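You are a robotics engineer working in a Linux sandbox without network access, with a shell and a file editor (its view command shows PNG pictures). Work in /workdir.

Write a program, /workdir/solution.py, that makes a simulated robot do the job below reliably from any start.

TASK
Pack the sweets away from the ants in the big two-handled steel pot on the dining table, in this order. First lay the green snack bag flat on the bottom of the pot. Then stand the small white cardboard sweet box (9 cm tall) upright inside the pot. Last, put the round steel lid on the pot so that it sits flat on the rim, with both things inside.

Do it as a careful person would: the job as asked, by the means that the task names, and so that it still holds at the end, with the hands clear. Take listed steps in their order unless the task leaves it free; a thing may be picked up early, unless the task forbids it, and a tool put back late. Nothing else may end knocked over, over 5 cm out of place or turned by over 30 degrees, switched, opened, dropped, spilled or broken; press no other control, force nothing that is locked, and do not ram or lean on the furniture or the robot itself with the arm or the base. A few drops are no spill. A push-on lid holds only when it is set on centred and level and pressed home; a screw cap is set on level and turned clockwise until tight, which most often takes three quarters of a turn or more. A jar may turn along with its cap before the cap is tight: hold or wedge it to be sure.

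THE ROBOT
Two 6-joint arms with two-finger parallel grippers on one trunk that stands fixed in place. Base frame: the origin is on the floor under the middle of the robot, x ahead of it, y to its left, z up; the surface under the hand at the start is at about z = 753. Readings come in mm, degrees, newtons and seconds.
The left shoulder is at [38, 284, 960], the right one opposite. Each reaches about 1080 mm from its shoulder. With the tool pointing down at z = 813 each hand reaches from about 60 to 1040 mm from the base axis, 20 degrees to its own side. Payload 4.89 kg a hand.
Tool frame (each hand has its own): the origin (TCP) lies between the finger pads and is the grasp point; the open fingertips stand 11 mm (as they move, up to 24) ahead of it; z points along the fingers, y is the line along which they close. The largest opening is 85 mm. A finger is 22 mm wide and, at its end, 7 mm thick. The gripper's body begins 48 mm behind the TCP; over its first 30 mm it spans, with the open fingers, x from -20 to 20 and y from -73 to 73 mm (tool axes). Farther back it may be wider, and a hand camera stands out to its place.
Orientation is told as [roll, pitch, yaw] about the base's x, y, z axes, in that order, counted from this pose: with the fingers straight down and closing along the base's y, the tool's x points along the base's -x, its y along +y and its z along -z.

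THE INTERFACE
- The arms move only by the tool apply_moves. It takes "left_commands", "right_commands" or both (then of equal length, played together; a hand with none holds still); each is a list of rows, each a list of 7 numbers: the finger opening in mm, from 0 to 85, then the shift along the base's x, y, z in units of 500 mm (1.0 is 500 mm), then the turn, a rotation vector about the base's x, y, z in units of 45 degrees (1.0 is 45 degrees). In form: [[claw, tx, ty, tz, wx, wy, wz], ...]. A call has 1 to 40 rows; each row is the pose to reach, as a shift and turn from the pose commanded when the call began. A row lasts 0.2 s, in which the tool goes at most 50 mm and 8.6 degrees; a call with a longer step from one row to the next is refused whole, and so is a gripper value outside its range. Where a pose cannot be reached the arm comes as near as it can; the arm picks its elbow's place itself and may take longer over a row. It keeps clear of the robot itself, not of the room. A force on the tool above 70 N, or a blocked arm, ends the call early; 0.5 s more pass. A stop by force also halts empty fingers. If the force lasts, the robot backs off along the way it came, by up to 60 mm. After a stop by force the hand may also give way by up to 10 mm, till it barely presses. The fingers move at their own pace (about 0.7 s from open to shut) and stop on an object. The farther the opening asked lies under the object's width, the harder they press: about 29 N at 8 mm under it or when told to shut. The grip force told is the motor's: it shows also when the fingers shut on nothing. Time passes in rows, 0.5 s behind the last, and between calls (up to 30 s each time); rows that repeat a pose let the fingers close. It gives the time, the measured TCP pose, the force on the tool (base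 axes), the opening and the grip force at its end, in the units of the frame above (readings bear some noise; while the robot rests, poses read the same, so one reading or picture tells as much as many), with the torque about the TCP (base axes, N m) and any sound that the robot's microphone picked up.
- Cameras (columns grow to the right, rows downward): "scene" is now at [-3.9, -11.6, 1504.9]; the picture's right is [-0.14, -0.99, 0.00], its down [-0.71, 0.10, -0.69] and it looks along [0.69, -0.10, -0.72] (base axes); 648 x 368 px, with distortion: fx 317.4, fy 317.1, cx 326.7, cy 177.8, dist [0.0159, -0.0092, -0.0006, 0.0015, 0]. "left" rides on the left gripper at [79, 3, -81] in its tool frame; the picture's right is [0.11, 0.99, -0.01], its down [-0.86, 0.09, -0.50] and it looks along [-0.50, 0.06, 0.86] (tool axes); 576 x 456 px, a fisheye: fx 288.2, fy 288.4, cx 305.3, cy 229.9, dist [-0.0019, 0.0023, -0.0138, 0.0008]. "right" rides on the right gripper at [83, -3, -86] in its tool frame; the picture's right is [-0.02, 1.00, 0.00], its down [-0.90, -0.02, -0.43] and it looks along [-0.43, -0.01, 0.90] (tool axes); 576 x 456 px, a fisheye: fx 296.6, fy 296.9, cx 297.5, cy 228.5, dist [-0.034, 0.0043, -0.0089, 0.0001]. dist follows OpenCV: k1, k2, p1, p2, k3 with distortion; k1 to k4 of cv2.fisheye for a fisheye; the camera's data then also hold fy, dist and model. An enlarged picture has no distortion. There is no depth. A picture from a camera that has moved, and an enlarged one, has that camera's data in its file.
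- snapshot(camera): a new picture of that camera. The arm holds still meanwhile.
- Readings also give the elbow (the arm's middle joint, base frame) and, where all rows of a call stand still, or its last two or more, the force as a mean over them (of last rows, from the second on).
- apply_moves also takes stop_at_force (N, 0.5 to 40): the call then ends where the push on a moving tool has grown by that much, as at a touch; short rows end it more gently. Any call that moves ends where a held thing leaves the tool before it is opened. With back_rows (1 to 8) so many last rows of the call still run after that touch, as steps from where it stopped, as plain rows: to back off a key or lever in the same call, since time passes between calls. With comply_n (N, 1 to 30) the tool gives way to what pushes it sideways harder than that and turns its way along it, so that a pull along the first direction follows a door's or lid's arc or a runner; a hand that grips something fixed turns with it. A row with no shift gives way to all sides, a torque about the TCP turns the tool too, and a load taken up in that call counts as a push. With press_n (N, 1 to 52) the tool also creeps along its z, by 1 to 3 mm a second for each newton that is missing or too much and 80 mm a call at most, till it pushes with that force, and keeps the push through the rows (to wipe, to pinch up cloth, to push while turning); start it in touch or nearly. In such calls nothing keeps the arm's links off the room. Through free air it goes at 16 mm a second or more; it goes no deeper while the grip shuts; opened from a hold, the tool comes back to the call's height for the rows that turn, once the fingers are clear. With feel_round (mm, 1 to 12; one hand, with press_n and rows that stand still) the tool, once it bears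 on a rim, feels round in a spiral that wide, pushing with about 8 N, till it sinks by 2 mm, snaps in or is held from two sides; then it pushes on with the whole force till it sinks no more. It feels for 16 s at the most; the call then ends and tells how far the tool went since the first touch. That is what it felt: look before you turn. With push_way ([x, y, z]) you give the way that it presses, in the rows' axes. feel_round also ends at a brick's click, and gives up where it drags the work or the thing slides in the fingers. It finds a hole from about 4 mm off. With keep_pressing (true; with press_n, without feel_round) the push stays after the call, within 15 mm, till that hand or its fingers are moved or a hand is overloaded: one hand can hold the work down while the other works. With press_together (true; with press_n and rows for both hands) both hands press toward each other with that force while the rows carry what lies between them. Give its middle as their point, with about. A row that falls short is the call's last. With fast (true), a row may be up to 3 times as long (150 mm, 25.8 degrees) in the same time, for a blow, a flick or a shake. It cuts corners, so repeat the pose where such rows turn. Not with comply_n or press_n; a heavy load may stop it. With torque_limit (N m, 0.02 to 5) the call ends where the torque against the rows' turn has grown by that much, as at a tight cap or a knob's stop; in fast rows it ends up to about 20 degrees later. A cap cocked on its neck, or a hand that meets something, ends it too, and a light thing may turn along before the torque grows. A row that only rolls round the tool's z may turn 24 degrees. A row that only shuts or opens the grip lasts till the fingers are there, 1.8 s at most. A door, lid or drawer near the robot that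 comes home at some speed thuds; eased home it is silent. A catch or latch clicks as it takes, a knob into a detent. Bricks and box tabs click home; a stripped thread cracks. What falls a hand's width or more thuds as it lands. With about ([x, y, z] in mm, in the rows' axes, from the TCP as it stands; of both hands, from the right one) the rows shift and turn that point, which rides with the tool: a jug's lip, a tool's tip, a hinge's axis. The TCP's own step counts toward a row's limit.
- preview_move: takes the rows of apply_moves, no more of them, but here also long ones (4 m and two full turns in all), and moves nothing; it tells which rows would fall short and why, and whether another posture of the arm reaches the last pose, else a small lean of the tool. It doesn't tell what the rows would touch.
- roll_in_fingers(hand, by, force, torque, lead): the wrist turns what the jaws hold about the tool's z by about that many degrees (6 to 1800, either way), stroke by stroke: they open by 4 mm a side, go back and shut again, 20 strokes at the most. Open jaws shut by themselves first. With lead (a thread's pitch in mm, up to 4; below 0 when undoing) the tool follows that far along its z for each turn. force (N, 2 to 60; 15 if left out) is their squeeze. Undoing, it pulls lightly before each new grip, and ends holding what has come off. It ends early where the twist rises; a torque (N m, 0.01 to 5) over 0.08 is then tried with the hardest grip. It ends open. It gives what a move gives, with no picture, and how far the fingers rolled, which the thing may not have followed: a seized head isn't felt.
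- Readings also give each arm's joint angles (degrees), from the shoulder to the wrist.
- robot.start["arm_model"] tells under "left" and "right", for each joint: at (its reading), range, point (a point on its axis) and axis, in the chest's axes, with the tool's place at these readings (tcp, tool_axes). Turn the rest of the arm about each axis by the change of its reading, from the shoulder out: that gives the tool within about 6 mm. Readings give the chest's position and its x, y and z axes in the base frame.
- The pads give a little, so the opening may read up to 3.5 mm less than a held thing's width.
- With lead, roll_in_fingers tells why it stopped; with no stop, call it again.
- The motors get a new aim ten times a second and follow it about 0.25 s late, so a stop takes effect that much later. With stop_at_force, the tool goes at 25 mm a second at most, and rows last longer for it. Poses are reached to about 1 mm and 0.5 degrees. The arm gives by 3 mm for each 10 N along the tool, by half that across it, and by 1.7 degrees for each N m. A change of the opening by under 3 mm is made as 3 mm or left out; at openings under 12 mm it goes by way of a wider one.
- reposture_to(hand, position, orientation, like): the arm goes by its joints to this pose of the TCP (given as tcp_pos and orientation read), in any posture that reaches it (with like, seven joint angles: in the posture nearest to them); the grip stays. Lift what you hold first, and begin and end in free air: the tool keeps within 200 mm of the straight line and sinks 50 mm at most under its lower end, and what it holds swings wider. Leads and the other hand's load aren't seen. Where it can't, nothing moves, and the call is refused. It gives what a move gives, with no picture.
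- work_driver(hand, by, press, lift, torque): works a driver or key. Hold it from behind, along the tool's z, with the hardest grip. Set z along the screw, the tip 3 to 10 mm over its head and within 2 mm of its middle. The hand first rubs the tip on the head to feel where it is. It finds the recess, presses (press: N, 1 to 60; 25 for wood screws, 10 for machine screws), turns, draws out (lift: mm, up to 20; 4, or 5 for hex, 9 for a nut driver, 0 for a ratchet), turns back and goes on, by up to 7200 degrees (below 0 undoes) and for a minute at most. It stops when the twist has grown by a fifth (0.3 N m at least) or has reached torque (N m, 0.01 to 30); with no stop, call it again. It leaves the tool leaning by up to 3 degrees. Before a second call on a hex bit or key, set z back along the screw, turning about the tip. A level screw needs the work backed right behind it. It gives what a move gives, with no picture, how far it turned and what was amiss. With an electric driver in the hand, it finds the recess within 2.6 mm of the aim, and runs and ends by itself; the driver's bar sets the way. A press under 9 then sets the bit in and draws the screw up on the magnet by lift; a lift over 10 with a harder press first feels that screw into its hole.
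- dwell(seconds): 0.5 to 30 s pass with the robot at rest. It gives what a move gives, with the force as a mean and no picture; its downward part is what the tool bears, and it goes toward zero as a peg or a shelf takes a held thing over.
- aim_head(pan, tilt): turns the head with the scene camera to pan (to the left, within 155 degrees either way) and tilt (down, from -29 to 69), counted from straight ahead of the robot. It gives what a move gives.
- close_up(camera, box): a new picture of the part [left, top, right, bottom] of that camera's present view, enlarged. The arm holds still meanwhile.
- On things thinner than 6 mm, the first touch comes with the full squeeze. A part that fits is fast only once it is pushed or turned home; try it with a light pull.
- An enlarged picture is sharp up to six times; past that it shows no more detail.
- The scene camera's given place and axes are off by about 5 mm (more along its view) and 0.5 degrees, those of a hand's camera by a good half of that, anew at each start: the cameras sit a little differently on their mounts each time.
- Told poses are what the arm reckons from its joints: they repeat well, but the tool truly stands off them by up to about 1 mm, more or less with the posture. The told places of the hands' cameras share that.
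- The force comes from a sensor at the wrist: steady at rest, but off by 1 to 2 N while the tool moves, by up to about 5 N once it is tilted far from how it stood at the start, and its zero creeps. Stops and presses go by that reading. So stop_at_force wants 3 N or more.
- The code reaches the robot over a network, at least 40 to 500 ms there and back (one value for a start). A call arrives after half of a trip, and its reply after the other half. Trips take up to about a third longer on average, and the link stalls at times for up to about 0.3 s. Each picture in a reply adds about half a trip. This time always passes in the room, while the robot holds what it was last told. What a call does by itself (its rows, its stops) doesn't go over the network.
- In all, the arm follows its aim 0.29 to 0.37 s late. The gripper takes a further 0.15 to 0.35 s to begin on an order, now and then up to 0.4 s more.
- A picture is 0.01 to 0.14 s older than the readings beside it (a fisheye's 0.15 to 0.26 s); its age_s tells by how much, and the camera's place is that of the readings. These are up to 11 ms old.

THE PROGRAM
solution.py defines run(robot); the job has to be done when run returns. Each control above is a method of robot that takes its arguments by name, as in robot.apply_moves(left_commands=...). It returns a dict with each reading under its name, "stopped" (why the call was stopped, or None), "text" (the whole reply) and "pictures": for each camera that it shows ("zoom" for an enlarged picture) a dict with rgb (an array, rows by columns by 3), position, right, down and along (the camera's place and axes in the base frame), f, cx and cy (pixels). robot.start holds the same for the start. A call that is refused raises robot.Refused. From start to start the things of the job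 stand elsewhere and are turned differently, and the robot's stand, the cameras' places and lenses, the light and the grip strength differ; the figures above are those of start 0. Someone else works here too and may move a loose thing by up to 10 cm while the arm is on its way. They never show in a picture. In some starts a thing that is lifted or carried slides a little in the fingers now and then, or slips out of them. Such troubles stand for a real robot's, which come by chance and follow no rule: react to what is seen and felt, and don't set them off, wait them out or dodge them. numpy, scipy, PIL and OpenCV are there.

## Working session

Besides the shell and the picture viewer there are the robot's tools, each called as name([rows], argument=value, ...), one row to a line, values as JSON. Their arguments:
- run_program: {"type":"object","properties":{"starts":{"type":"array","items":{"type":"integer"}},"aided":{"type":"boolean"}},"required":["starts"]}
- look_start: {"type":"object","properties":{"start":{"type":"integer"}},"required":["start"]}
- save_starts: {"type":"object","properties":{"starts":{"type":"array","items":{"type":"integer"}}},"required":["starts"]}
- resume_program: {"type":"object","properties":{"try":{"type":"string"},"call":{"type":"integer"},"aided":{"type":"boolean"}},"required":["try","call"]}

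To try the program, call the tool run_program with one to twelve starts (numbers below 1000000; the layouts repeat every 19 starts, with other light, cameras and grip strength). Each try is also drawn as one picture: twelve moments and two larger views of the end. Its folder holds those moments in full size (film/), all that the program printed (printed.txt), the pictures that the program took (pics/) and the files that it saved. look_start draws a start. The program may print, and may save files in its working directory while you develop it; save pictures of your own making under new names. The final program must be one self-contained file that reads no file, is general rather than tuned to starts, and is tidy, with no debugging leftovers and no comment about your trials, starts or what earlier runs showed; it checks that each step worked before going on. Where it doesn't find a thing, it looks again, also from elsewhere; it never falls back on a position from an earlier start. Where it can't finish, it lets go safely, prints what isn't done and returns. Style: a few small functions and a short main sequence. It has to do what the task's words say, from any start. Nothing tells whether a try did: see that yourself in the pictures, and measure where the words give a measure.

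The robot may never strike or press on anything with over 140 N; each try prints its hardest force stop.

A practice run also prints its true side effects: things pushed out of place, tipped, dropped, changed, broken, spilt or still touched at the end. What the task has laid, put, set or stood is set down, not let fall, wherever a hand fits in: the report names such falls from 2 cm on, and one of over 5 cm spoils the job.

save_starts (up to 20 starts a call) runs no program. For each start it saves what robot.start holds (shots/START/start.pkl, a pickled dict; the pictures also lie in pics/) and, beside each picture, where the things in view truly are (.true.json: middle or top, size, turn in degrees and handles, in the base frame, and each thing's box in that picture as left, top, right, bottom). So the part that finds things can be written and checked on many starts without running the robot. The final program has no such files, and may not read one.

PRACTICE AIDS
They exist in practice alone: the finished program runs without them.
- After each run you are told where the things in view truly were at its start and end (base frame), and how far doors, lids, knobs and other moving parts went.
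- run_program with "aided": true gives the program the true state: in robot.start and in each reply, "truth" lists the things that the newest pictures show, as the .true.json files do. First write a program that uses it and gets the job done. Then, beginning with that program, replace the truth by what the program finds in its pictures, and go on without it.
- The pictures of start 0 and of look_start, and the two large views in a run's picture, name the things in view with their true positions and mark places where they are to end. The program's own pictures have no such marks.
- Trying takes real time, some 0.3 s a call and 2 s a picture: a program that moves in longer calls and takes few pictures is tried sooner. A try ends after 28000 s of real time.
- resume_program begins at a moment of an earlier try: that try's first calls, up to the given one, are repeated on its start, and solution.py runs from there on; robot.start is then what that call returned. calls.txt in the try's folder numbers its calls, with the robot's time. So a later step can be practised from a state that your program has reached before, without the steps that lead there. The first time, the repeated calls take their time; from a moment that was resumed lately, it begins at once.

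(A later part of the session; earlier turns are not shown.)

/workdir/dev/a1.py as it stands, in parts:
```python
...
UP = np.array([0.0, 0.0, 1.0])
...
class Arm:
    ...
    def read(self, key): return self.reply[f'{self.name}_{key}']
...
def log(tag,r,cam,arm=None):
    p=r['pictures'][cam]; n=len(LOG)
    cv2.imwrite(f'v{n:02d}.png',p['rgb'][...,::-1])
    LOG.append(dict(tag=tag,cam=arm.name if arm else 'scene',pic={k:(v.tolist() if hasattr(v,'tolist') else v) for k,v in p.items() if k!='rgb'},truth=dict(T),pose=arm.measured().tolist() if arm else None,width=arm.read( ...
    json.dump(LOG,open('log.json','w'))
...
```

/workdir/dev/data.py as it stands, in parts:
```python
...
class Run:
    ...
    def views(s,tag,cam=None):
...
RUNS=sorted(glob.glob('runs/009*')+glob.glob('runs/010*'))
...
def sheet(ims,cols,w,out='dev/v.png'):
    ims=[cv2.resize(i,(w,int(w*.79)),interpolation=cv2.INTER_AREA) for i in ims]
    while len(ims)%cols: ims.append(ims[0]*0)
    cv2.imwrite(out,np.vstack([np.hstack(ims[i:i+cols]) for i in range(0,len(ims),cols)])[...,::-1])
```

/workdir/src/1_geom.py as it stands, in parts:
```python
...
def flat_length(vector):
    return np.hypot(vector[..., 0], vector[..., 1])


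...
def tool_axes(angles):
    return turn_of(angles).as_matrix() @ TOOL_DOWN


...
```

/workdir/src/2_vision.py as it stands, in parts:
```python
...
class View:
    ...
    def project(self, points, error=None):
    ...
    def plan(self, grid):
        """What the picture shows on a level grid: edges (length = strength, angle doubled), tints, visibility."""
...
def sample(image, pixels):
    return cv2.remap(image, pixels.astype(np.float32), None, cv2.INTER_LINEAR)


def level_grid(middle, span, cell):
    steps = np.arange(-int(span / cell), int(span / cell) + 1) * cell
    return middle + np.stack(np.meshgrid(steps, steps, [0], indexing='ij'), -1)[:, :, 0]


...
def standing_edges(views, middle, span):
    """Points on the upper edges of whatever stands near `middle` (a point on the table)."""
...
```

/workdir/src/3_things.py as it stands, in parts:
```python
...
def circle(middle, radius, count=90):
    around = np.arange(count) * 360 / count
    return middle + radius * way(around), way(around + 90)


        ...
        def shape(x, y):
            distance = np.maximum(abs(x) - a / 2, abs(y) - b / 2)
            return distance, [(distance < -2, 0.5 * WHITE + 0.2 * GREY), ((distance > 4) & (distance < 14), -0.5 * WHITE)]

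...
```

```bash
cd /workdir && cat dev/t_cal.py; echo ------; cat dev/t2.py; echo -----; cat dev/o.sh; cat dev/mont.py; cat dev/pick.py; python - <<'E'
import json
L=json.load(open('runs/010_start6/log.json'))
for k,v in L[-1]['truth'].items(): print(k,v)
print([e['tag'] for e in L])
E
```

```text
exec(open('dev/data.py').read())
for d in RUNS:
    R=Run(d); t0=time.time()
    for cam in('left','right'):
        R.err[cam][:]=0
        V=R.views('calib',cam); tr=V[0].lid
        sc,m,_=match(V,np.r_[tr[:2]+[9,-12],753],40,lid_shape)[0]
        lid,sup=fit(V,lid_outline,np.r_[m,119,0,0],[20,20,15,3,.02,.02],(12,8,4,2,2),True)
        P=R.views('pot0',cam); pot,ps,pp=see_pot(P,np.r_[P[0].pot[:2]+[9,-12],lid[2]+150],60)
        print(d[5:] if cam=='left' else '',lid[:3]-tr,round(lid[3],1),'%.2f %.2f'%(sc,sup),R.err[cam][:3],'pot',pot-np.r_[P[0].pot,115],'%.2f %.2f'%(ps,pp),end=' ')
    print(round(time.time()-t0,1))
    pickle.dump(R.err,open('dev/cal_'+d[5:]+'.pkl','wb'))
------
exec(open('dev/data.py').read())
from collections import defaultdict
S=defaultdict(list)
o=np.array([31,-42,0]); C=np.array([680,-80,0])
for d in RUNS[1:2]+RUNS[4:]:
    R=Run(d); z=R.table
    for tag,cam,sp in(('pot0','left',120),('pot0','right',120),('pot','hand',120),('bag_over','hand',120),('box_over','hand',120),('pot_bag','hand',120),('first','scene',420),('wide','scene',420),('lid_over','scene',120)):
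        V=R.views(tag,cam); t=V[0].pot; x,a,b=see_pot(V,t+o if sp<200 else C+903*UP,sp); S['pot',tag,cam].append([*(x[:2]-t[:2]),x[3]-117.5,a,b])
    for tag,cam,sp in(('lid','hand',120),('lid_near','hand',120),('lid_at','hand',120),('lid_over','hand',60),('pot_lid','hand',120),('first','scene',420),('wide','scene',420)):
        V=R.views(tag,cam); t=V[0].lid
        if tag in('lid_over','pot_lid') and t[2]<800: continue
        x,a,b=see_lid(V,t+o if sp<200 else C+753*UP,sp); S['lid',tag,cam].append([*(x[:2]-t[:2]),x[3]-119,a,b])
    for tag,cam,sp in(('bag','hand',120),('bag_near','hand',120),('pot_bag','hand',90),('first','scene',420),('wide','scene',420)):
        V=R.views(tag,cam); t=V[0].bag; x,a,b=see_bag(V,np.r_[t[:2],z+16.5+5*(tag=='pot_bag')]+o if sp<200 else C+770*UP,sp); S['bag',tag,cam].append([*(x[:2]-t[:2]),wrap(2*(x[3]-t[3]))/2,a,b])
    for tag,cam,sp in(('box','hand',120),('box_near','hand',120),('box_at','hand',120),('pot_box','hand',90),('box','scene',420),('first','scene',420)):
        V=R.views(tag,cam); t=V[0].box
        if tag=='pot_box' and t[0]<600: continue
        F=see_box(V,np.r_[t[:2],z+5*(tag=='pot_box')]+o if sp<200 else C+z*UP,sp); _,x,a,b=F[0]
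        S['box',tag,cam].append([*(x[:2]-t[:2]),wrap(2*(x[3]-t[3]))/2,a,b,F[0][0]-F[1][0],x[6]-t[4]])
np.set_printoptions(precision=2)
for k,v in S.items():
    v=np.array(v); print(k,'mean',v[:,:3].mean(0).round(1),'max',abs(v[:,:3]).max(0).round(1),'bad',(flat_length(v)>(25 if k[2]=='scene' else 5)).sum(),'min',v[:,3:].min(0),'med',np.median(v[:,3:],0))
-----
for d in "$@"; do echo "== $d"; grep -v '^STOP\|^touch\|^lid plan' $d/out.txt | sed -E 's/(\.[0-9])[0-9]+/\1/g; s/\.0//g; s/  +/ /g; s/, /,/g' | cut -c1-260; done
import sys,numpy as np
from PIL import Image, ImageDraw
# usage: mont.py out cols cellw files...
out=sys.argv[1]; cols=int(sys.argv[2]); w=int(sys.argv[3]); fs=sys.argv[4:]
ims=[Image.open(f).convert('RGB') for f in fs]
ims=[i.resize((w,int(i.height*w/i.width)),Image.LANCZOS) for i in ims]
rows=[ims[i:i+cols] for i in range(0,len(ims),cols)]
H=[max(i.height for i in r) for r in rows]
M=Image.new('RGB',(cols*w,sum(H)));y=0;k=0
for r,h in zip(rows,H):
    for j,i in enumerate(r):
        M.paste(i,(j*w,y)); p=fs[k].split('/'); ImageDraw.Draw(M).text((j*w+2,y+2),(p[1][-12:]+' ' if len(p)>2 else '')+p[-1][:-4],fill=(255,255,0));k+=1
    y+=h
M.save(out)
import json,sys
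tag,k=sys.argv[1].split(':') if ':' in sys.argv[1] else (sys.argv[1],None)
for d in sys.argv[2:]:
    I=[i for i,e in enumerate(json.load(open(d+'/log.json'))) if e['tag']==tag]
    print(*[f'{d}/v{i:02d}.png' for i in (I if k is None else [I[int(k)]])])
coconut candy bag {'name': 'coconut candy bag', 'centre': [923.0, 33.0, 770.0], 'corners': [[851.0, 2.0, 761.0], [966.0, -37.0, 778.0], [999.0, 67.0, 776.0], [874.0, 102.0, 780.0]], 'top_z': 785.0}
sweet box {'name': 'sweet box', 'centre': [836.0, 55.0, 801.0], 'size': [50.0, 30.0, 89.0], 'yaw': 78.0, 'tilt': 0, 'foot_top_z': [756.0, 846.0]}
pot lid {'name': 'pot lid', 'centre': [901.0, 42.0, 923.0], 'size': [238.0, 238.0, 43.0], 'yaw': 108.0, 'tilt': 0, 'foot_top_z': [901.0, 944.0], 'handles': [[901.0, 42.0, 938.0]]}
stock pot {'name': 'stock pot', 'centre': [901.0, 41.0, 826.0], 'size': [317.0, 230.0, 150.0], 'yaw': 74.0, 'tilt': 0, 'foot_top_z': [751.0, 901.0], 'handles': [[860.0, -103.0, 886.0], [943.0, 185.0, 886.0]]}
vitamin tub {'name': 'vitamin tub', 'centre': [725.0, -321.0, 924.0], 'size': [73.0, 73.0, 39.0], 'yaw': 88.0, 'tilt': 0, 'foot_top_z': [904.0, 943.0]}
tea box {'name': 'tea box', 'centre': [556.0, -370.0, 794.0], 'size': [50.0, 50.0, 84.0], 'yaw': 94.0, 'tilt': 0, 'foot_top_z': [751.0, 836.0]}
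milk powder tin {'name': 'milk powder tin', 'centre': [724.0, -326.0, 828.0], 'size': [101.0, 101.0, 153.0], 'yaw': 88.0, 'tilt': 0, 'foot_top_z': [751.0, 904.0]}
small glass {'name': 'small glass', 'centre': [562.0, -436.0, 794.0], 'size': [60.0, 57.0, 85.0], 'yaw': 78.0, 'tilt': 0, 'foot_top_z': [751.0, 837.0]}
tea glass {'name': 'tea glass', 'centre': [823.0, -242.0, 806.0], 'size': [84.0, 80.0, 110.0], 'yaw': 114.0, 'tilt': 0, 'foot_top_z': [751.0, 862.0]}
rice tub {'name': 'rice tub', 'centre': [1286.0, 76.0, 803.0], 'size': [114.0, 114.0, 96.0], 'yaw': 101.0, 'tilt': 0, 'foot_top_z': [755.0, 851.0]}
omelette plate {'name': 'omelette plate', 'centre': [962.0, -353.0, 764.0], 'size': [159.0, 151.0, 25.0], 'yaw': 39.0, 'tilt': 0, 'foot_top_z': [751.0, 776.0]}
soup bowl {'name': 'soup bowl', 'centre': [1308.0, -104.0, 789.0], 'size': [176.0, 167.0, 67.0], 'yaw': 95.0, 'tilt': 0, 'foot_top_z': [755.0, 823.0]}
china spoon {'name': 'china spoon', 'centre': [1200.0, -255.0, 758.0], 'size': [162.0, 43.0, 14.0], 'yaw': -23.0, 'tilt': 0, 'foot_top_z': [751.0, 765.0]}
dining chair {'name': 'dining chair', 'centre': [895.0, 139.0, 504.0], 'size': [407.0, 487.0, 1005.0], 'yaw': 1.0, 'tilt': 0, 'foot_top_z': [1.0, 1006.0]}
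['wide', 'first', 'calib', 'calib', 'calib', 'calib', 'pot0', 'calib', 'calib', 'calib', 'calib', 'pot0', 'bag', 'bag_near', 'bag_held', 'bag_over', 'bag_over', 'bag_low', 'bag_low', 'bag_low', 'pot_bag', 'pot_bag', 'box', 'box', 'box', 'box', 'box', 'box_near', 'box_at', 'box_over', 'box_over', 'pot_box', 'pot', 'pot', 'pot', 'lid', 'lid', 'lid_near', 'lid_at', 'lid_held', 'lid_over', 'lid_over', 'pot_lid', 'end']
```

```bash
cd /workdir && cat > dev/t_obs.py <<'E'
exec(open('dev/data.py').read())
ims=[]
for d in RUNS:
    r=Run(d); V=r.views('box','hand')
    if not V: continue
    b=V[0].box; t=time.time()
    m=np.r_[b[:2],r.table]
    P=standing_edges(V,m,170)
    im=np.full((340,430,3),255,'u1')
    px=lambda p:(int(215-(p[1]-m[1])),int(170-(p[0]-m[0])))
    for n,T in V[0].T.items():
        if 'size' in T:
            cv2.circle(im,px(T['centre']),int(T['size'][1]/2),(0,0,0),1); cv2.putText(im,'%s %d'%(n[:6],T['foot_top_z'][1]-r.table),px(T['centre']),0,.4,(0,0,0))
    for p in P[np.argsort(P[:,2])]:
        c=cv2.applyColorMap(np.uint8([[(p[2]-r.table-40)/190*255]]),cv2.COLORMAP_JET)[0,0][::-1]
        cv2.circle(im,px(p),2,c.tolist(),-1)
    cv2.putText(im,d,(0,12),0,.5,(0,0,0))
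    print(d,len(P),round(time.time()-t,1)); ims.append(im)
sheet(ims,4,430)
E
python dev/t_obs.py
```

```text
runs/009_start0 4489 8.3
runs/009_start17 5200 9.8
runs/009_start5 4091 7.6
runs/009_start6 5656 10.0
runs/010_start0 4674 8.4
runs/010_start1 5060 9.3
runs/010_start10 5991 10.8
runs/010_start11 6873 11.8
runs/010_start2 7648 13.4
runs/010_start3 3265 6.1
runs/010_start4 5321 9.5
runs/010_start5 3960 7.4
runs/010_start6 5859 10.6
runs/010_start7 5359 9.2
runs/010_start8 2802 4.8
runs/010_start9 3584 6.3
```

View /workdir/dev/v.png

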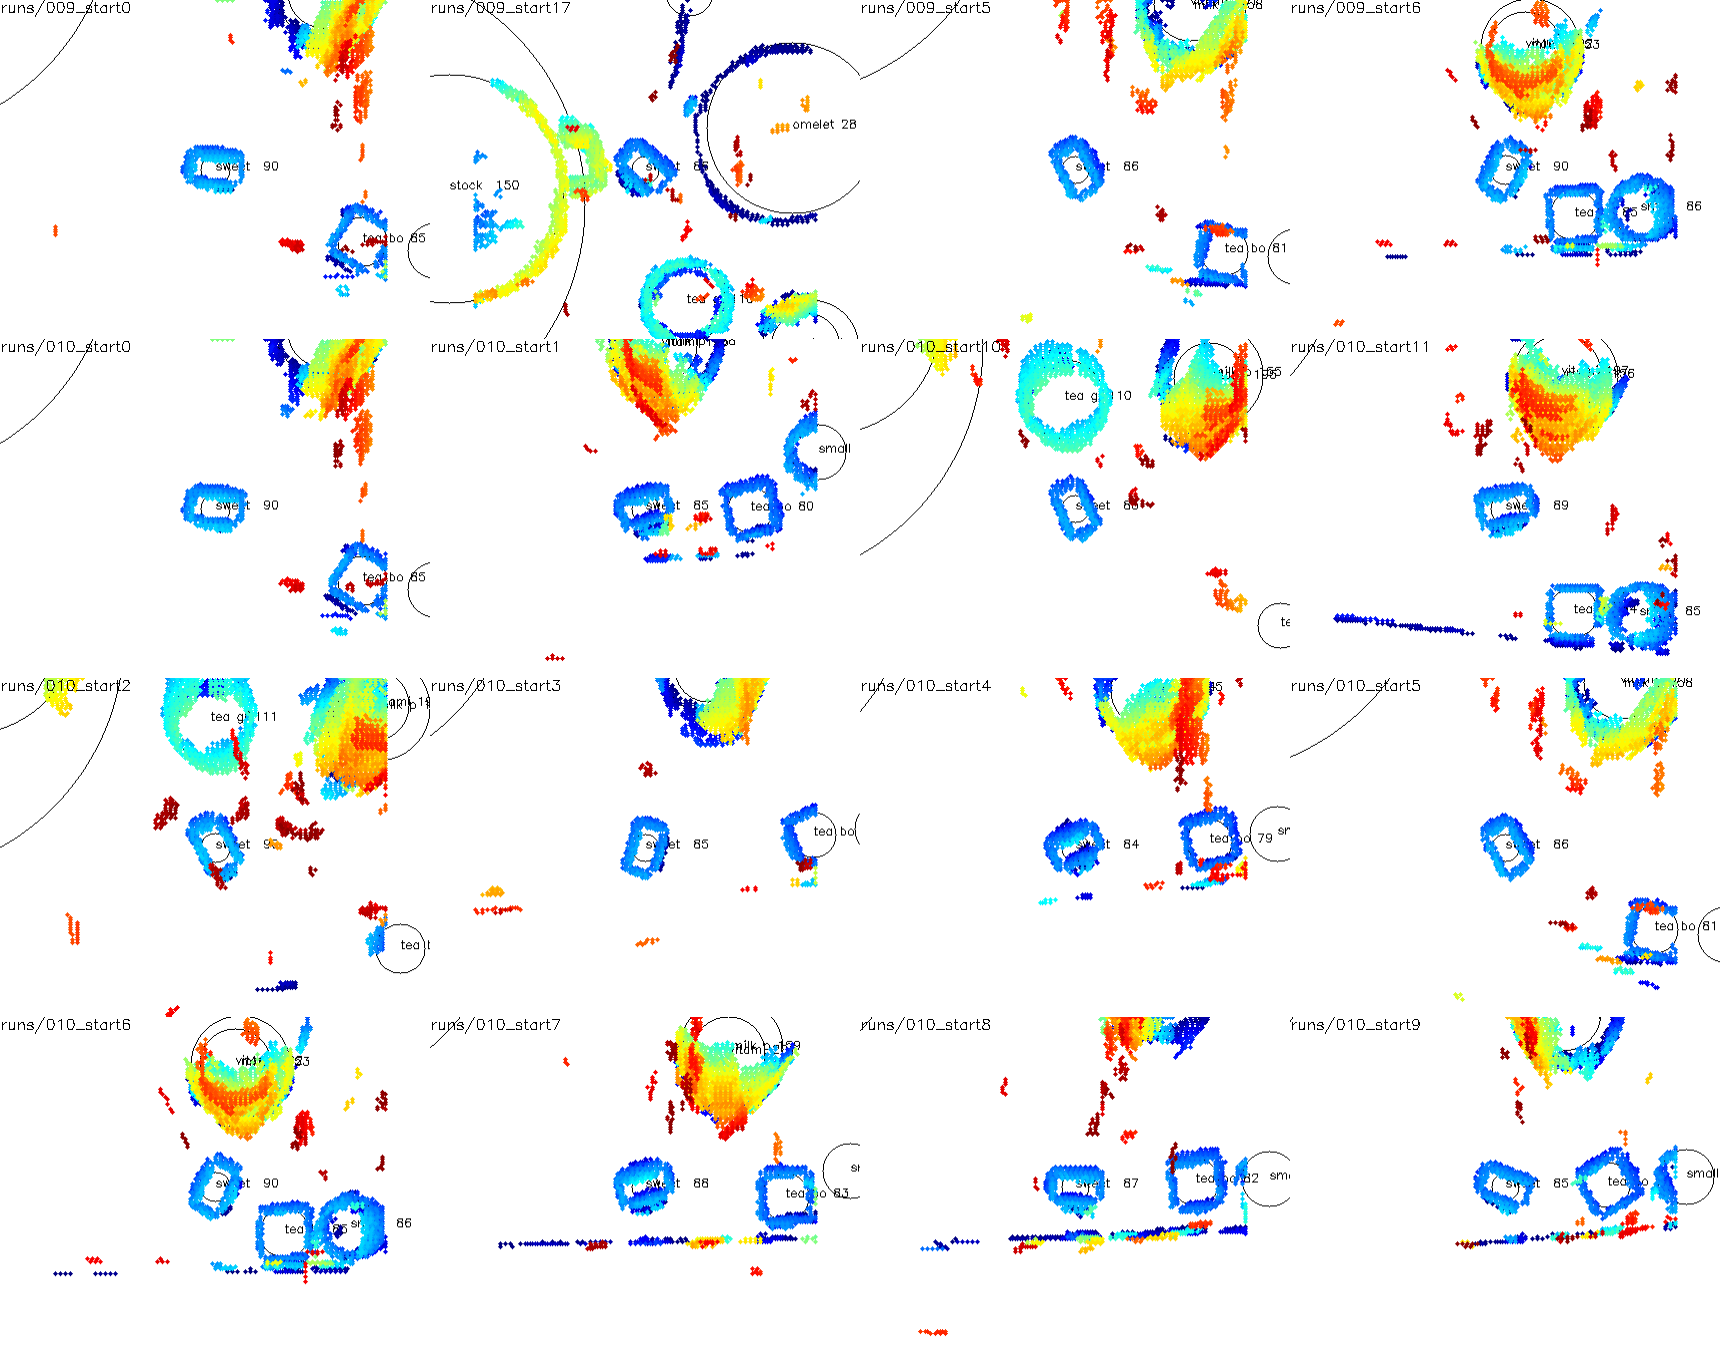

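```bash
cd /workdir && cat > dev/t_obs.py <<'E'
exec(open('dev/data.py').read())
def standing_edges(views, middle, span):
    points = [np.empty((0, 3))]
    for height in np.arange(40, 230, 4):
        grid = level_grid(middle + height * UP, span, 2.5)
        plans,seen=zip(*(v.plan(grid) for v in views))
        labs=np.array([sample(v.lab,v.project(grid)) for v in views])
        sd=np.linalg.norm(labs.std(0),axis=-1)
        agreed = (flat_length(np.mean(plans,0)) > 0.78)&(sd<TH)
        _, labels, stats, _ = cv2.connectedComponentsWithStats(agreed.astype(np.uint8))
        points.append(grid[agreed & (stats[labels, cv2.CC_STAT_AREA] >= N)][::2])
    return np.vstack(points)
TH,N=float(sys.argv[1]),int(sys.argv[2])
ims=[]
from multiprocessing import Pool
def f(d):
    r=Run(d); V=r.views('box','hand')
    b=V[0].box; t=time.time()
    m=np.r_[b[:2],r.table]
    P=standing_edges(V,m,170)
    im=np.full((340,430,3),255,'u1')
    px=lambda p:(int(215-(p[1]-m[1])),int(170-(p[0]-m[0])))
    for n,T in V[0].T.items():
        if 'size' in T:
            cv2.circle(im,px(T['centre']),int(T['size'][1]/2),(0,0,0),1); cv2.putText(im,'%s %d'%(n[:6],T['foot_top_z'][1]-r.table),px(T['centre']),0,.4,(0,0,0))
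    for p in P[np.argsort(P[:,2])]:
        c=cv2.applyColorMap(np.uint8([[(p[2]-r.table-40)/190*255]]),cv2.COLORMAP_JET)[0,0][::-1]
        cv2.circle(im,px(p),2,c.tolist(),-1)
    cv2.putText(im,d,(0,12),0,.5,(0,0,0))
    return im
with Pool(4) as p: ims=p.map(f,RUNS[1:2]+RUNS[4:15])
sheet(ims,4,400)
E
nproc; time python dev/t_obs.py 5 10
```

```text
2
real	0m8.968s
user	0m17.263s
sys	0m0.334s
```

View /workdir/dev/v.png

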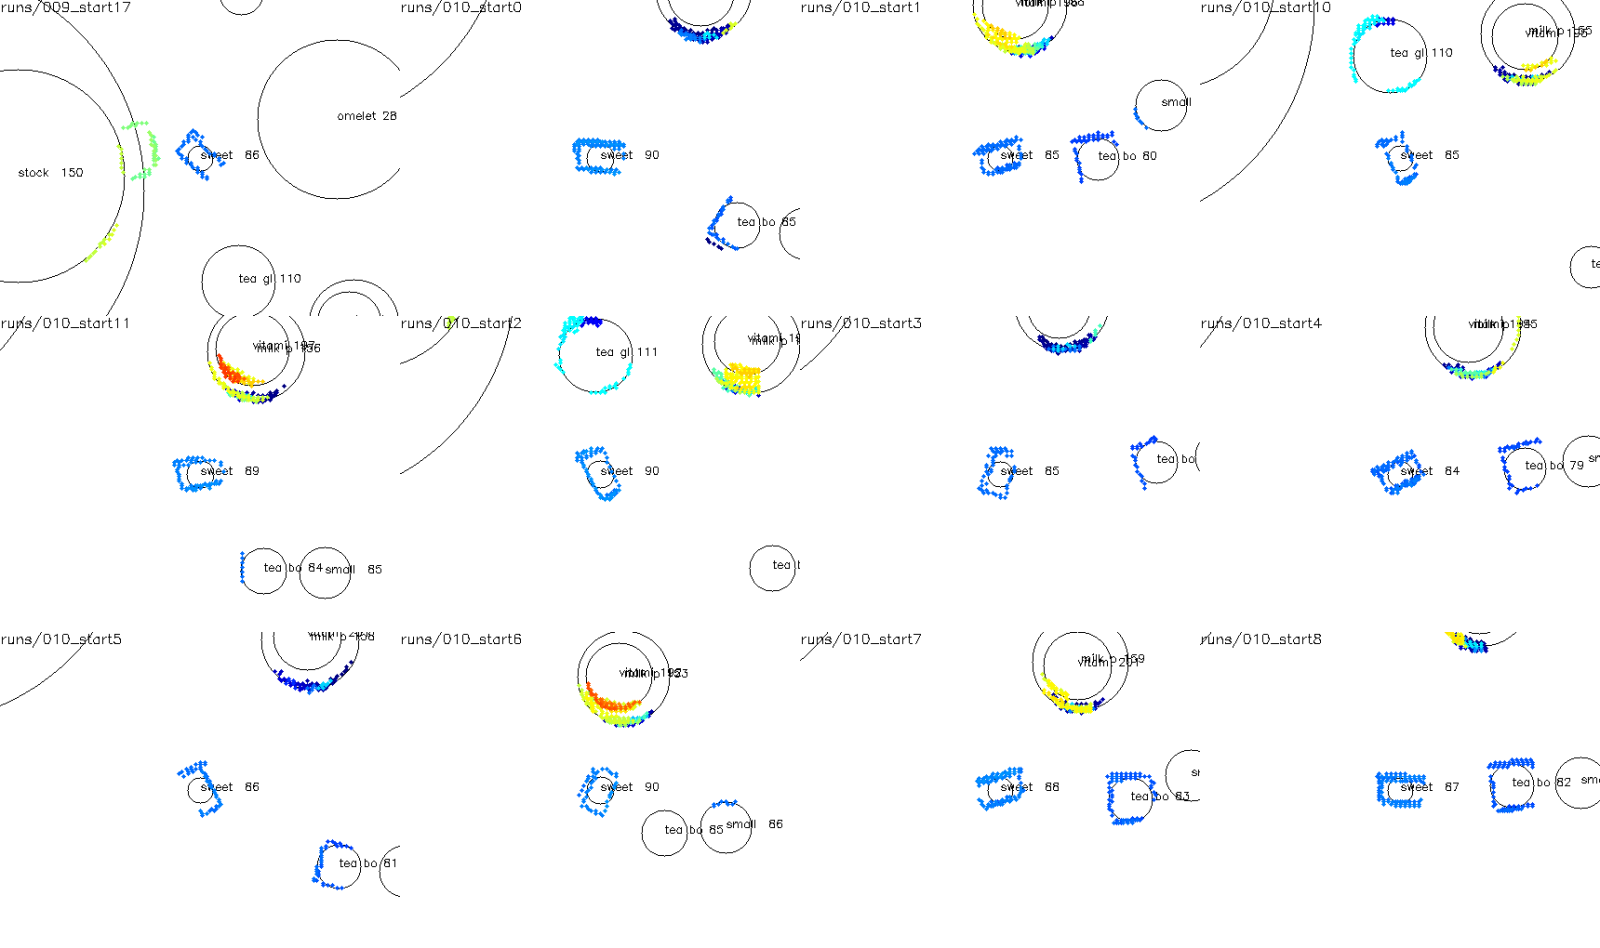

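```bash
cd /workdir && sed -i 's/> 0.78)&/> E)\&/; s/^TH,N=.*/TH,N,E=float(sys.argv[1]),int(sys.argv[2]),float(sys.argv[3])/' dev/t_obs.py && time python dev/t_obs.py 9 10 0.7
```

```text
real	0m18.450s
user	0m36.063s
sys	0m0.253s
```

View /workdir/dev/v.png

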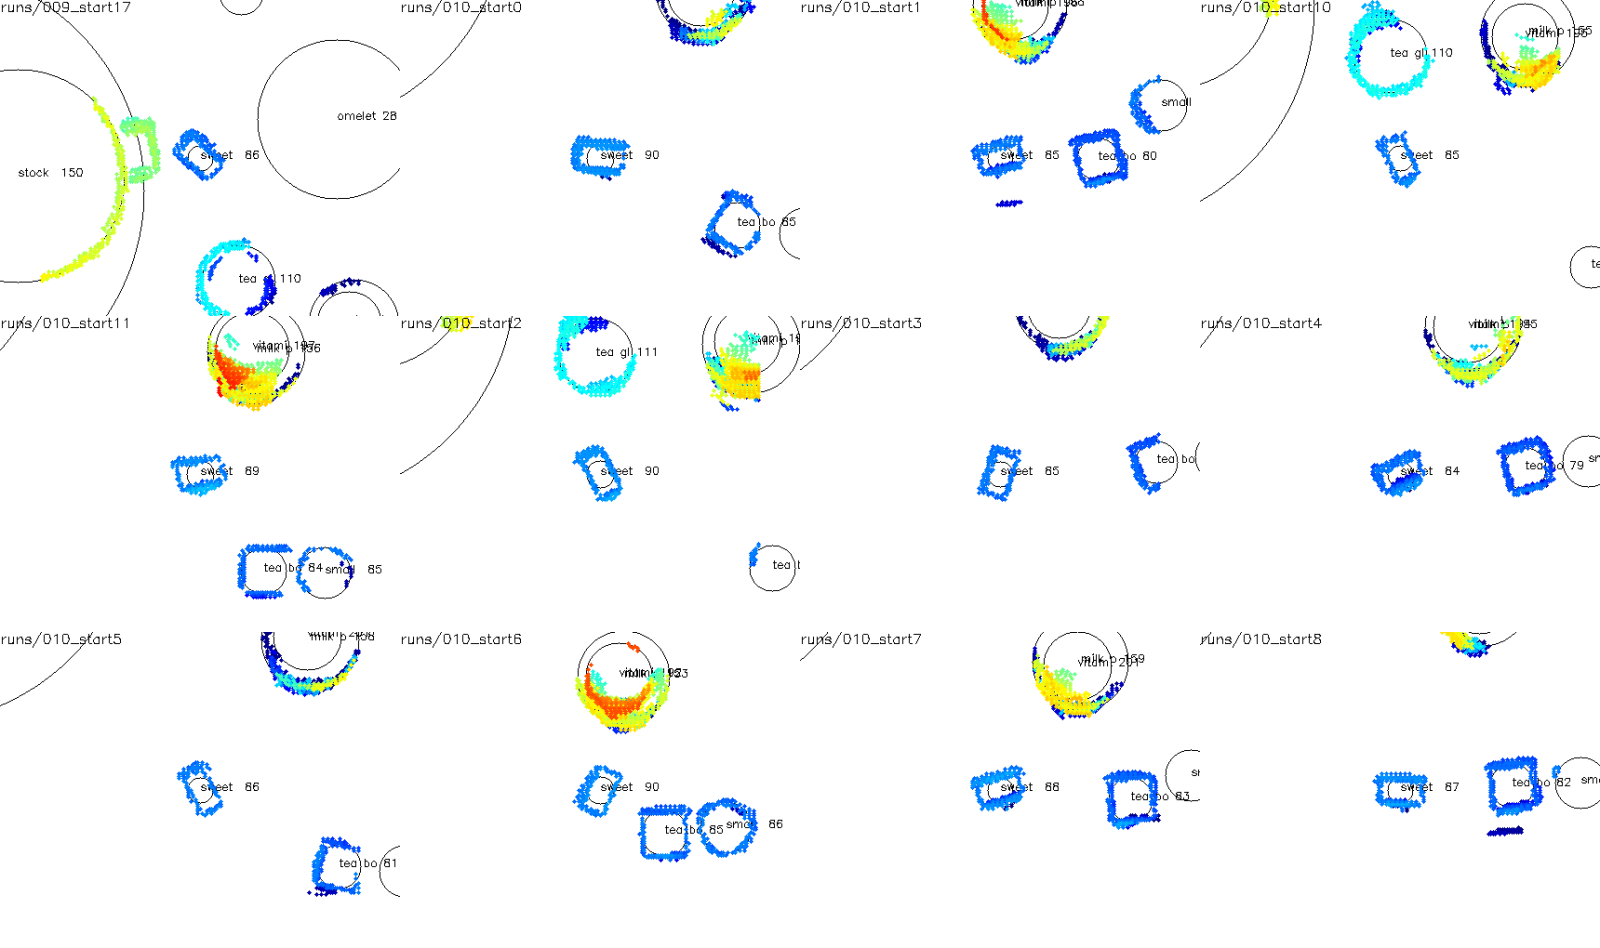

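```bash
cd /workdir && python - <<'E'
s=open('src/2_vision.py').read()
i=s.index('def standing_edges')
s=s[:i]+'''def standing_edges(views, middle, span):
    """The highest points near `middle` (on the table) at which all views show the same edge in the same colour."""
    ground = level_grid(middle, span, 2.5)
    tops = np.zeros(ground.shape[:2], np.float32)
    for height in range(36, 230, 4):
        grid = ground + height * UP
        edges = flat_length(np.mean([view.plan(grid)[0] for view in views], 0))
        scatter = np.linalg.norm(np.std([sample(view.lab, view.project(grid)) for view in views], 0), axis=-1)
        _, labels, stats, _ = cv2.connectedComponentsWithStats(np.uint8((edges > 0.7) & (scatter < 9)))
        tops[(labels > 0) & (stats[labels, cv2.CC_STAT_AREA] >= 10)] = height
    tops = cv2.dilate(tops, np.ones((2, 2)))[::2, ::2]
    return (ground[::2, ::2] + tops[..., None] * UP)[tops > 0]
'''
open('src/2_vision.py','w').write(s)
E
python dev/mont.py dev/v.png 4 400 $(for t in bag_near bag_held bag_over:0 pot_bag:0; do python dev/pick.py $t runs/010_start{0,3,7,10}; done); dev/o.sh runs/010_start{0,2,3,9} | grep -v '^ rel' | cut -c1-220; python - <<'E'
import pickle
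s=pickle.load(open('shots/0/start.pkl','rb')); print(s['arm_model']['left'])
E
```

```text
{'at': [9.27, 7.35, 0.0, 81.5, 88.86, 90.01, 9.34], 'range': [[-170.0, 170.0], [-95.0, 112.0], [0.0, 0.0], [2.0, 164.0], [-66.0, 273.0], [-170.0, 170.0], [-175.0, 175.0]], 'point': [[60.0, 420.0, 0.0], [37.8, 283.8, 0.0], [37.8, 283.8, 0.0], [112.6, 404.3, 421.5], [499.4, 341.2, 429.3], [478.9, 215.8, 429.3], [577.6, 199.7, 329.3]], 'axis': [[0.0, 0.0, -1.0], [0.1612, 0.9869, 0.0], [0.0, 0.0, 0.0], [0.1612, 0.9869, 0.0], [-0.1612, -0.9869, 0.0], [0.9869, -0.1612, 0.0002], [-0.0002, -0.0001, 1.0]], 'slides': [False, False, False, False, False, False, False], 'tcp': [577.6, 199.7, 187.3], 'tool_axes': [[-1.0, -0.0012, -0.0002], [-0.0012, 1.0, 0.0001], [0.0002, 0.0001, -1.0]]}bash: dev/o.sh: Permission denied
```

View /workdir/dev/v.png

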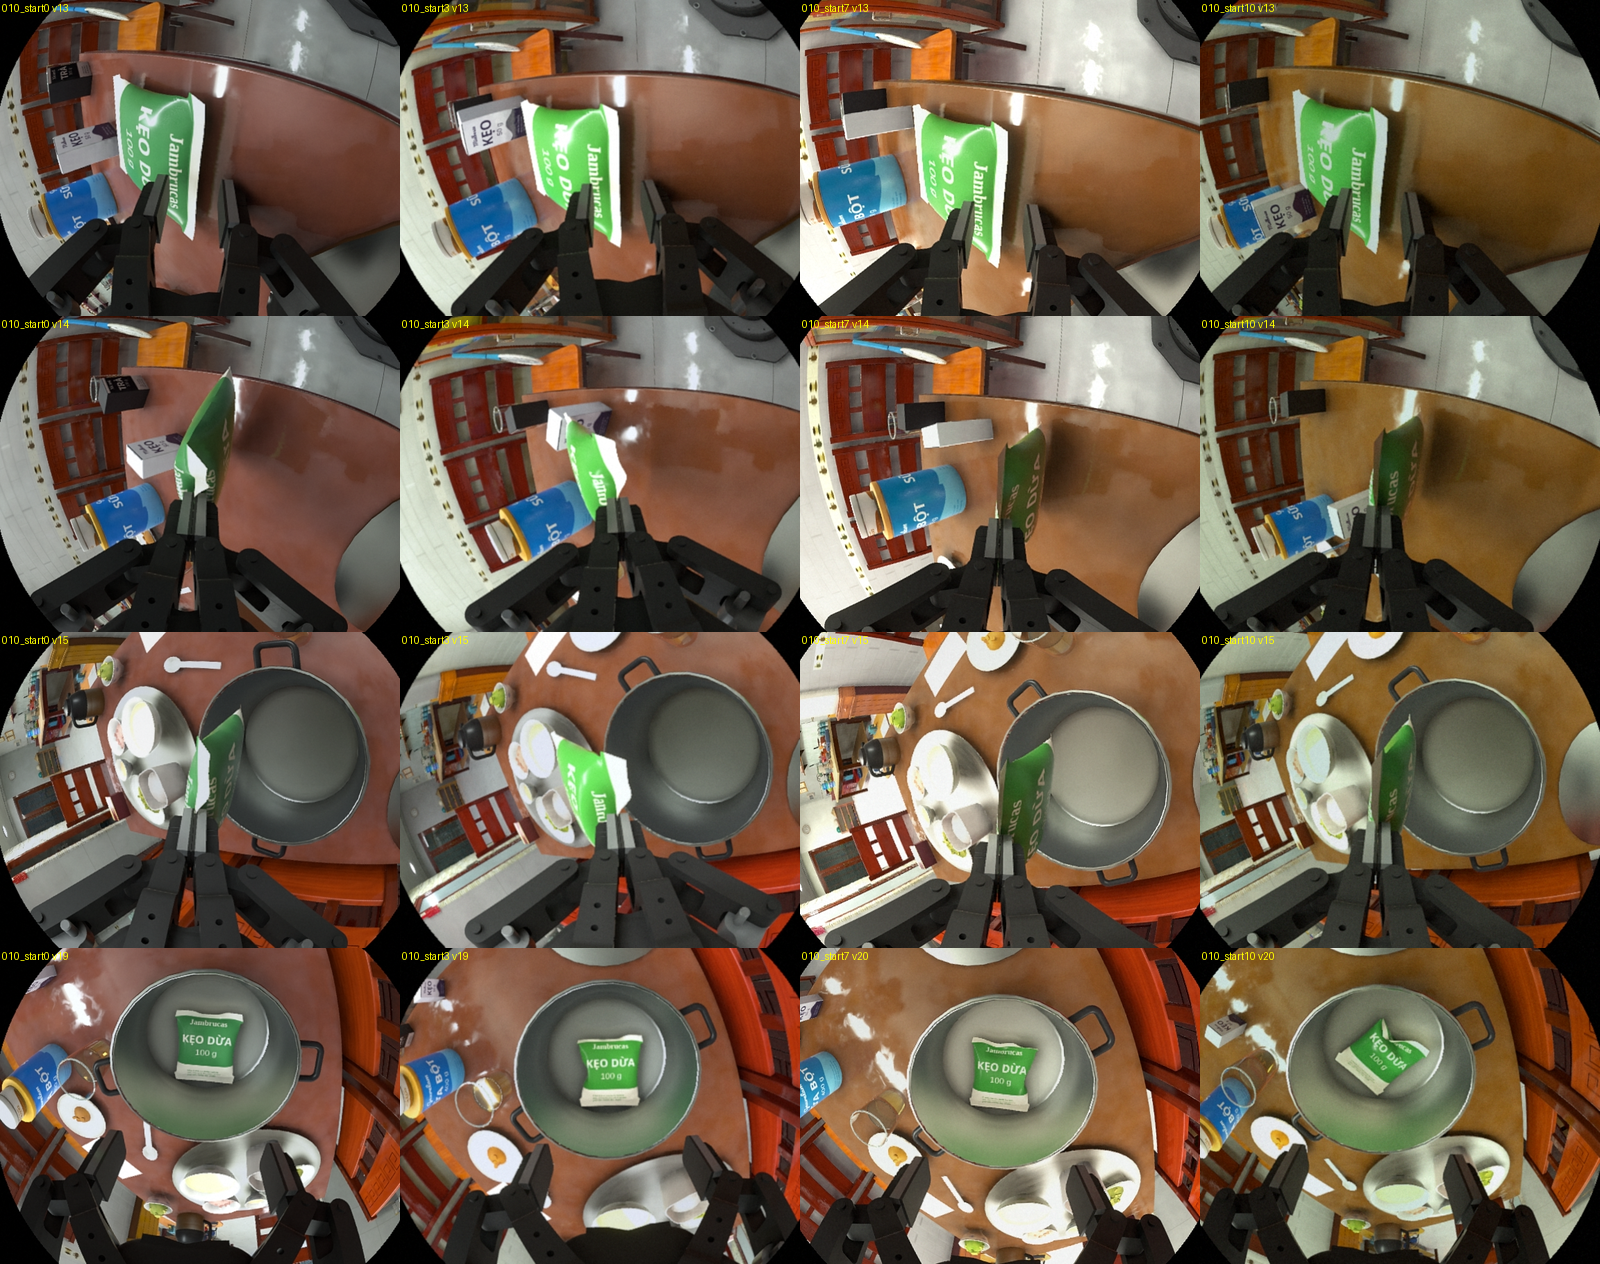

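```bash
cd /workdir && cat runs/010*/out.txt | grep TEXT | sed -E 's/[-0-9.]+/N/g' | cut -c1-230 | sort | uniq -c; grep -h 'box plan\|bag plan\|lid plan' runs/010*/out.txt | cut -c1-100 | sed -E 's/(\.[0-9])[0-9]+/\1/g' | sort; python - <<'E'
exec(open('dev/data.py').read())
for d in RUNS:
    r=Run(d); s=d[5:]
    for tags,n in((('lid_at','lid_held','lid_over'),'pot lid'),(('box_at','box_over'),'sweet box')):
        for e in r.L:
            if e['tag'] in tags and e['pose']:
                p=np.array(e['pose']); T=e['truth'][n]; dd=np.array(T['centre'])-p[:3]
                s+=' %s%s t%d'%(e['tag'][-4:],(dd@tool_axes(p[3:])).round().astype(int).tolist(),T['tilt'])
        s+=' p%d |'%p[4]
    print(s)
E
python dev/mont.py dev/v.png 4 400 $(for t in lid_at lid_over:0 pot_lid box_at box_over:0 box_over:1 lid_over:1 pot_box; do python dev/pick.py $t runs/010_start5; done)
```

```text
      1 TEXT N ['stopped in row N (left hand): the held thing left the tool; the commanded pose is now the measured one']
      2 TEXT N ['stopped in row N (right hand): the held thing left the tool; the commanded pose is now the measured one']
bag plan (-1, 180, 1)
bag plan (-1, 180, 1)
bag plan (-1, 180, 1)
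bag plan (1, 180, 1)
bag plan (1, 180, 1)
bag plan (1, 180, 1)
bag plan (1, 180, 1)
bag plan (1, 180, 1)
bag plan (1, 180, 1)
bag plan (1, 180, 1)
bag plan (1, 180, 1)
bag plan (1, 180, 1)
box plan (10.4, 1, 0, 8, 90, 9.5, 28.7, array([830.1, 100.
box plan (11.7, -1, 0, 24, 90, 9.9, 65.2, array([884.9,  64.
box plan (13.0, -1, 0, 8, 90, 10.6, 36.3, array([798.9, -60
box plan (13.0, 1, 0, 24, 270, 13.4, 21.4, array([755.3, 105. 
box plan (13.3, 1, 0, -24, 270, 12.7, 37.7, array([799. , 
box plan (14.0, -1, 0, 8, 90, 11.6, 78.0, array([ 819.9, -11
box plan (14.3, -1, 0, -24, 270, 12.7, 44.1, array([ 844.6
box plan (14.4, 1, 0, 16, 270, 13.5, 46.9, array([804.7, 15
box plan (14.9, 1, 0, 16, 90, 14.0, 76.2, array([714.7, 182
box plan (15.7, -1, 0, -16, 90, 13.7, 45.6, array([748.8, -
box plan (2.7, -1, 0, -8, 270, 1.9, 9.5, array([835.8,  
box plan (9.0, -1, 1, 8, 180, 6.5, 44.0, array([801.8, -18
lid plan left -12
lid plan left -12
lid plan left -15
lid plan left 0
lid plan left 0
lid plan left 0
lid plan left 0
lid plan right -6
lid plan right -6
lid plan right -9
lid plan right 0
lid plan right 0
009_start0 d_at[3, 0, 28] t0 held[2, 0, 28] t0 over[3, 0, 32] t1 p-9 | x_at[-15, 0, 45] t0 over[-15, 0, 46] t4 p27 |
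009_start17 d_at[-1, 0, 27] t0 held[-1, 0, 27] t0 over[0, 0, 32] t0 p0 | x_at[18, 0, 44] t0 over[19, 0, 47] t1 p-32 |
009_start5 d_at[2, 0, 27] t0 held[2, 1, 27] t0 over[2, 1, 30] t0 p-6 | x_at[-14, 0, 43] t0 over[-146, -137, 243] t90 p25 |
009_start6 d_at[5, 0, 26] t0 held[5, 0, 27] t0 over[5, 1, 26] t0 p-15 | x_at[14, 0, 47] t0 over[15, 0, 47] t6 p-27 |
010_start0 d_at[2, 0, 24] t0 held[2, 0, 23] t0 over[3, 0, 29] t0 p-9 | x_at[-14, 0, 45] t0 over[-14, 0, 49] t6 p27 |
010_start1 d_at[0, 0, 24] t0 held[1, 0, 25] t1 over[0, 0, 25] t0 p0 | x_at[-14, 0, 43] t0 over[-13, 0, 42] t6 p18 |
010_start10 d_at[4, 0, 24] t0 held[4, 0, 24] t0 over[4, 0, 24] t0 p-11 | x_at[-5, 0, 49] t0 over[-4, -1, 48] t6 p2 |
010_start11 d_at[0, 0, 25] t0 held[0, 0, 25] t1 over[0, 0, 28] t0 p0 | x_at[14, 0, 44] t0 over[68, -1, 164] t0 p-24 |
010_start2 d_at[0, 0, 24] t0 held[0, 0, 24] t1 over[-3, -1, 127] t0 p0 | x_at[15, 0, 45] t0 over[17, 1, 49] t1 p-23 |
010_start3 d_at[0, 0, 23] t0 held[0, -1, 30] t1 over[0, 0, 34] t0 p0 | x_at[-9, 0, 45] t0 over[-11, 0, 51] t2 p15 |
010_start4 d_at[0, 0, 24] t0 held[0, 0, 24] t0 over[0, 0, 25] t0 p0 | x_at[-9, 0, 45] t0 over[-9, 0, 45] t4 p11 |
010_start5 d_at[2, 0, 24] t0 held[1, 1, 25] t0 over[15, -1, 138] t0 p-6 | x_at[-4, -1, 47] t0 over[-5, 0, 50] t1 p6 |
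010_start6 d_at[4, 0, 24] t0 held[5, 1, 24] t0 over[5, 0, 24] t0 p-15 | x_at[4, 0, 47] t0 over[6, 1, 47] t6 p-12 |
010_start7 d_at[0, 0, 24] t0 held[0, 0, 24] t0 over[0, 0, 24] t0 p0 | x_at[10, 0, 46] t0 over[10, 0, 47] t0 p-15 |
010_start8 d_at[2, 1, 25] t0 held[2, 1, 24] t0 over[2, 1, 25] t0 p-6 | x_at[-5, 0, 46] t0 over[-4, 1, 47] t2 p6 |
010_start9 d_at[3, 0, 23] t0 held[3, 1, 24] t0 over[4, 1, 25] t0 p-12 | x_at[-4, 0, 45] t0 over[-2, 1, 53] t4 p2 |
```

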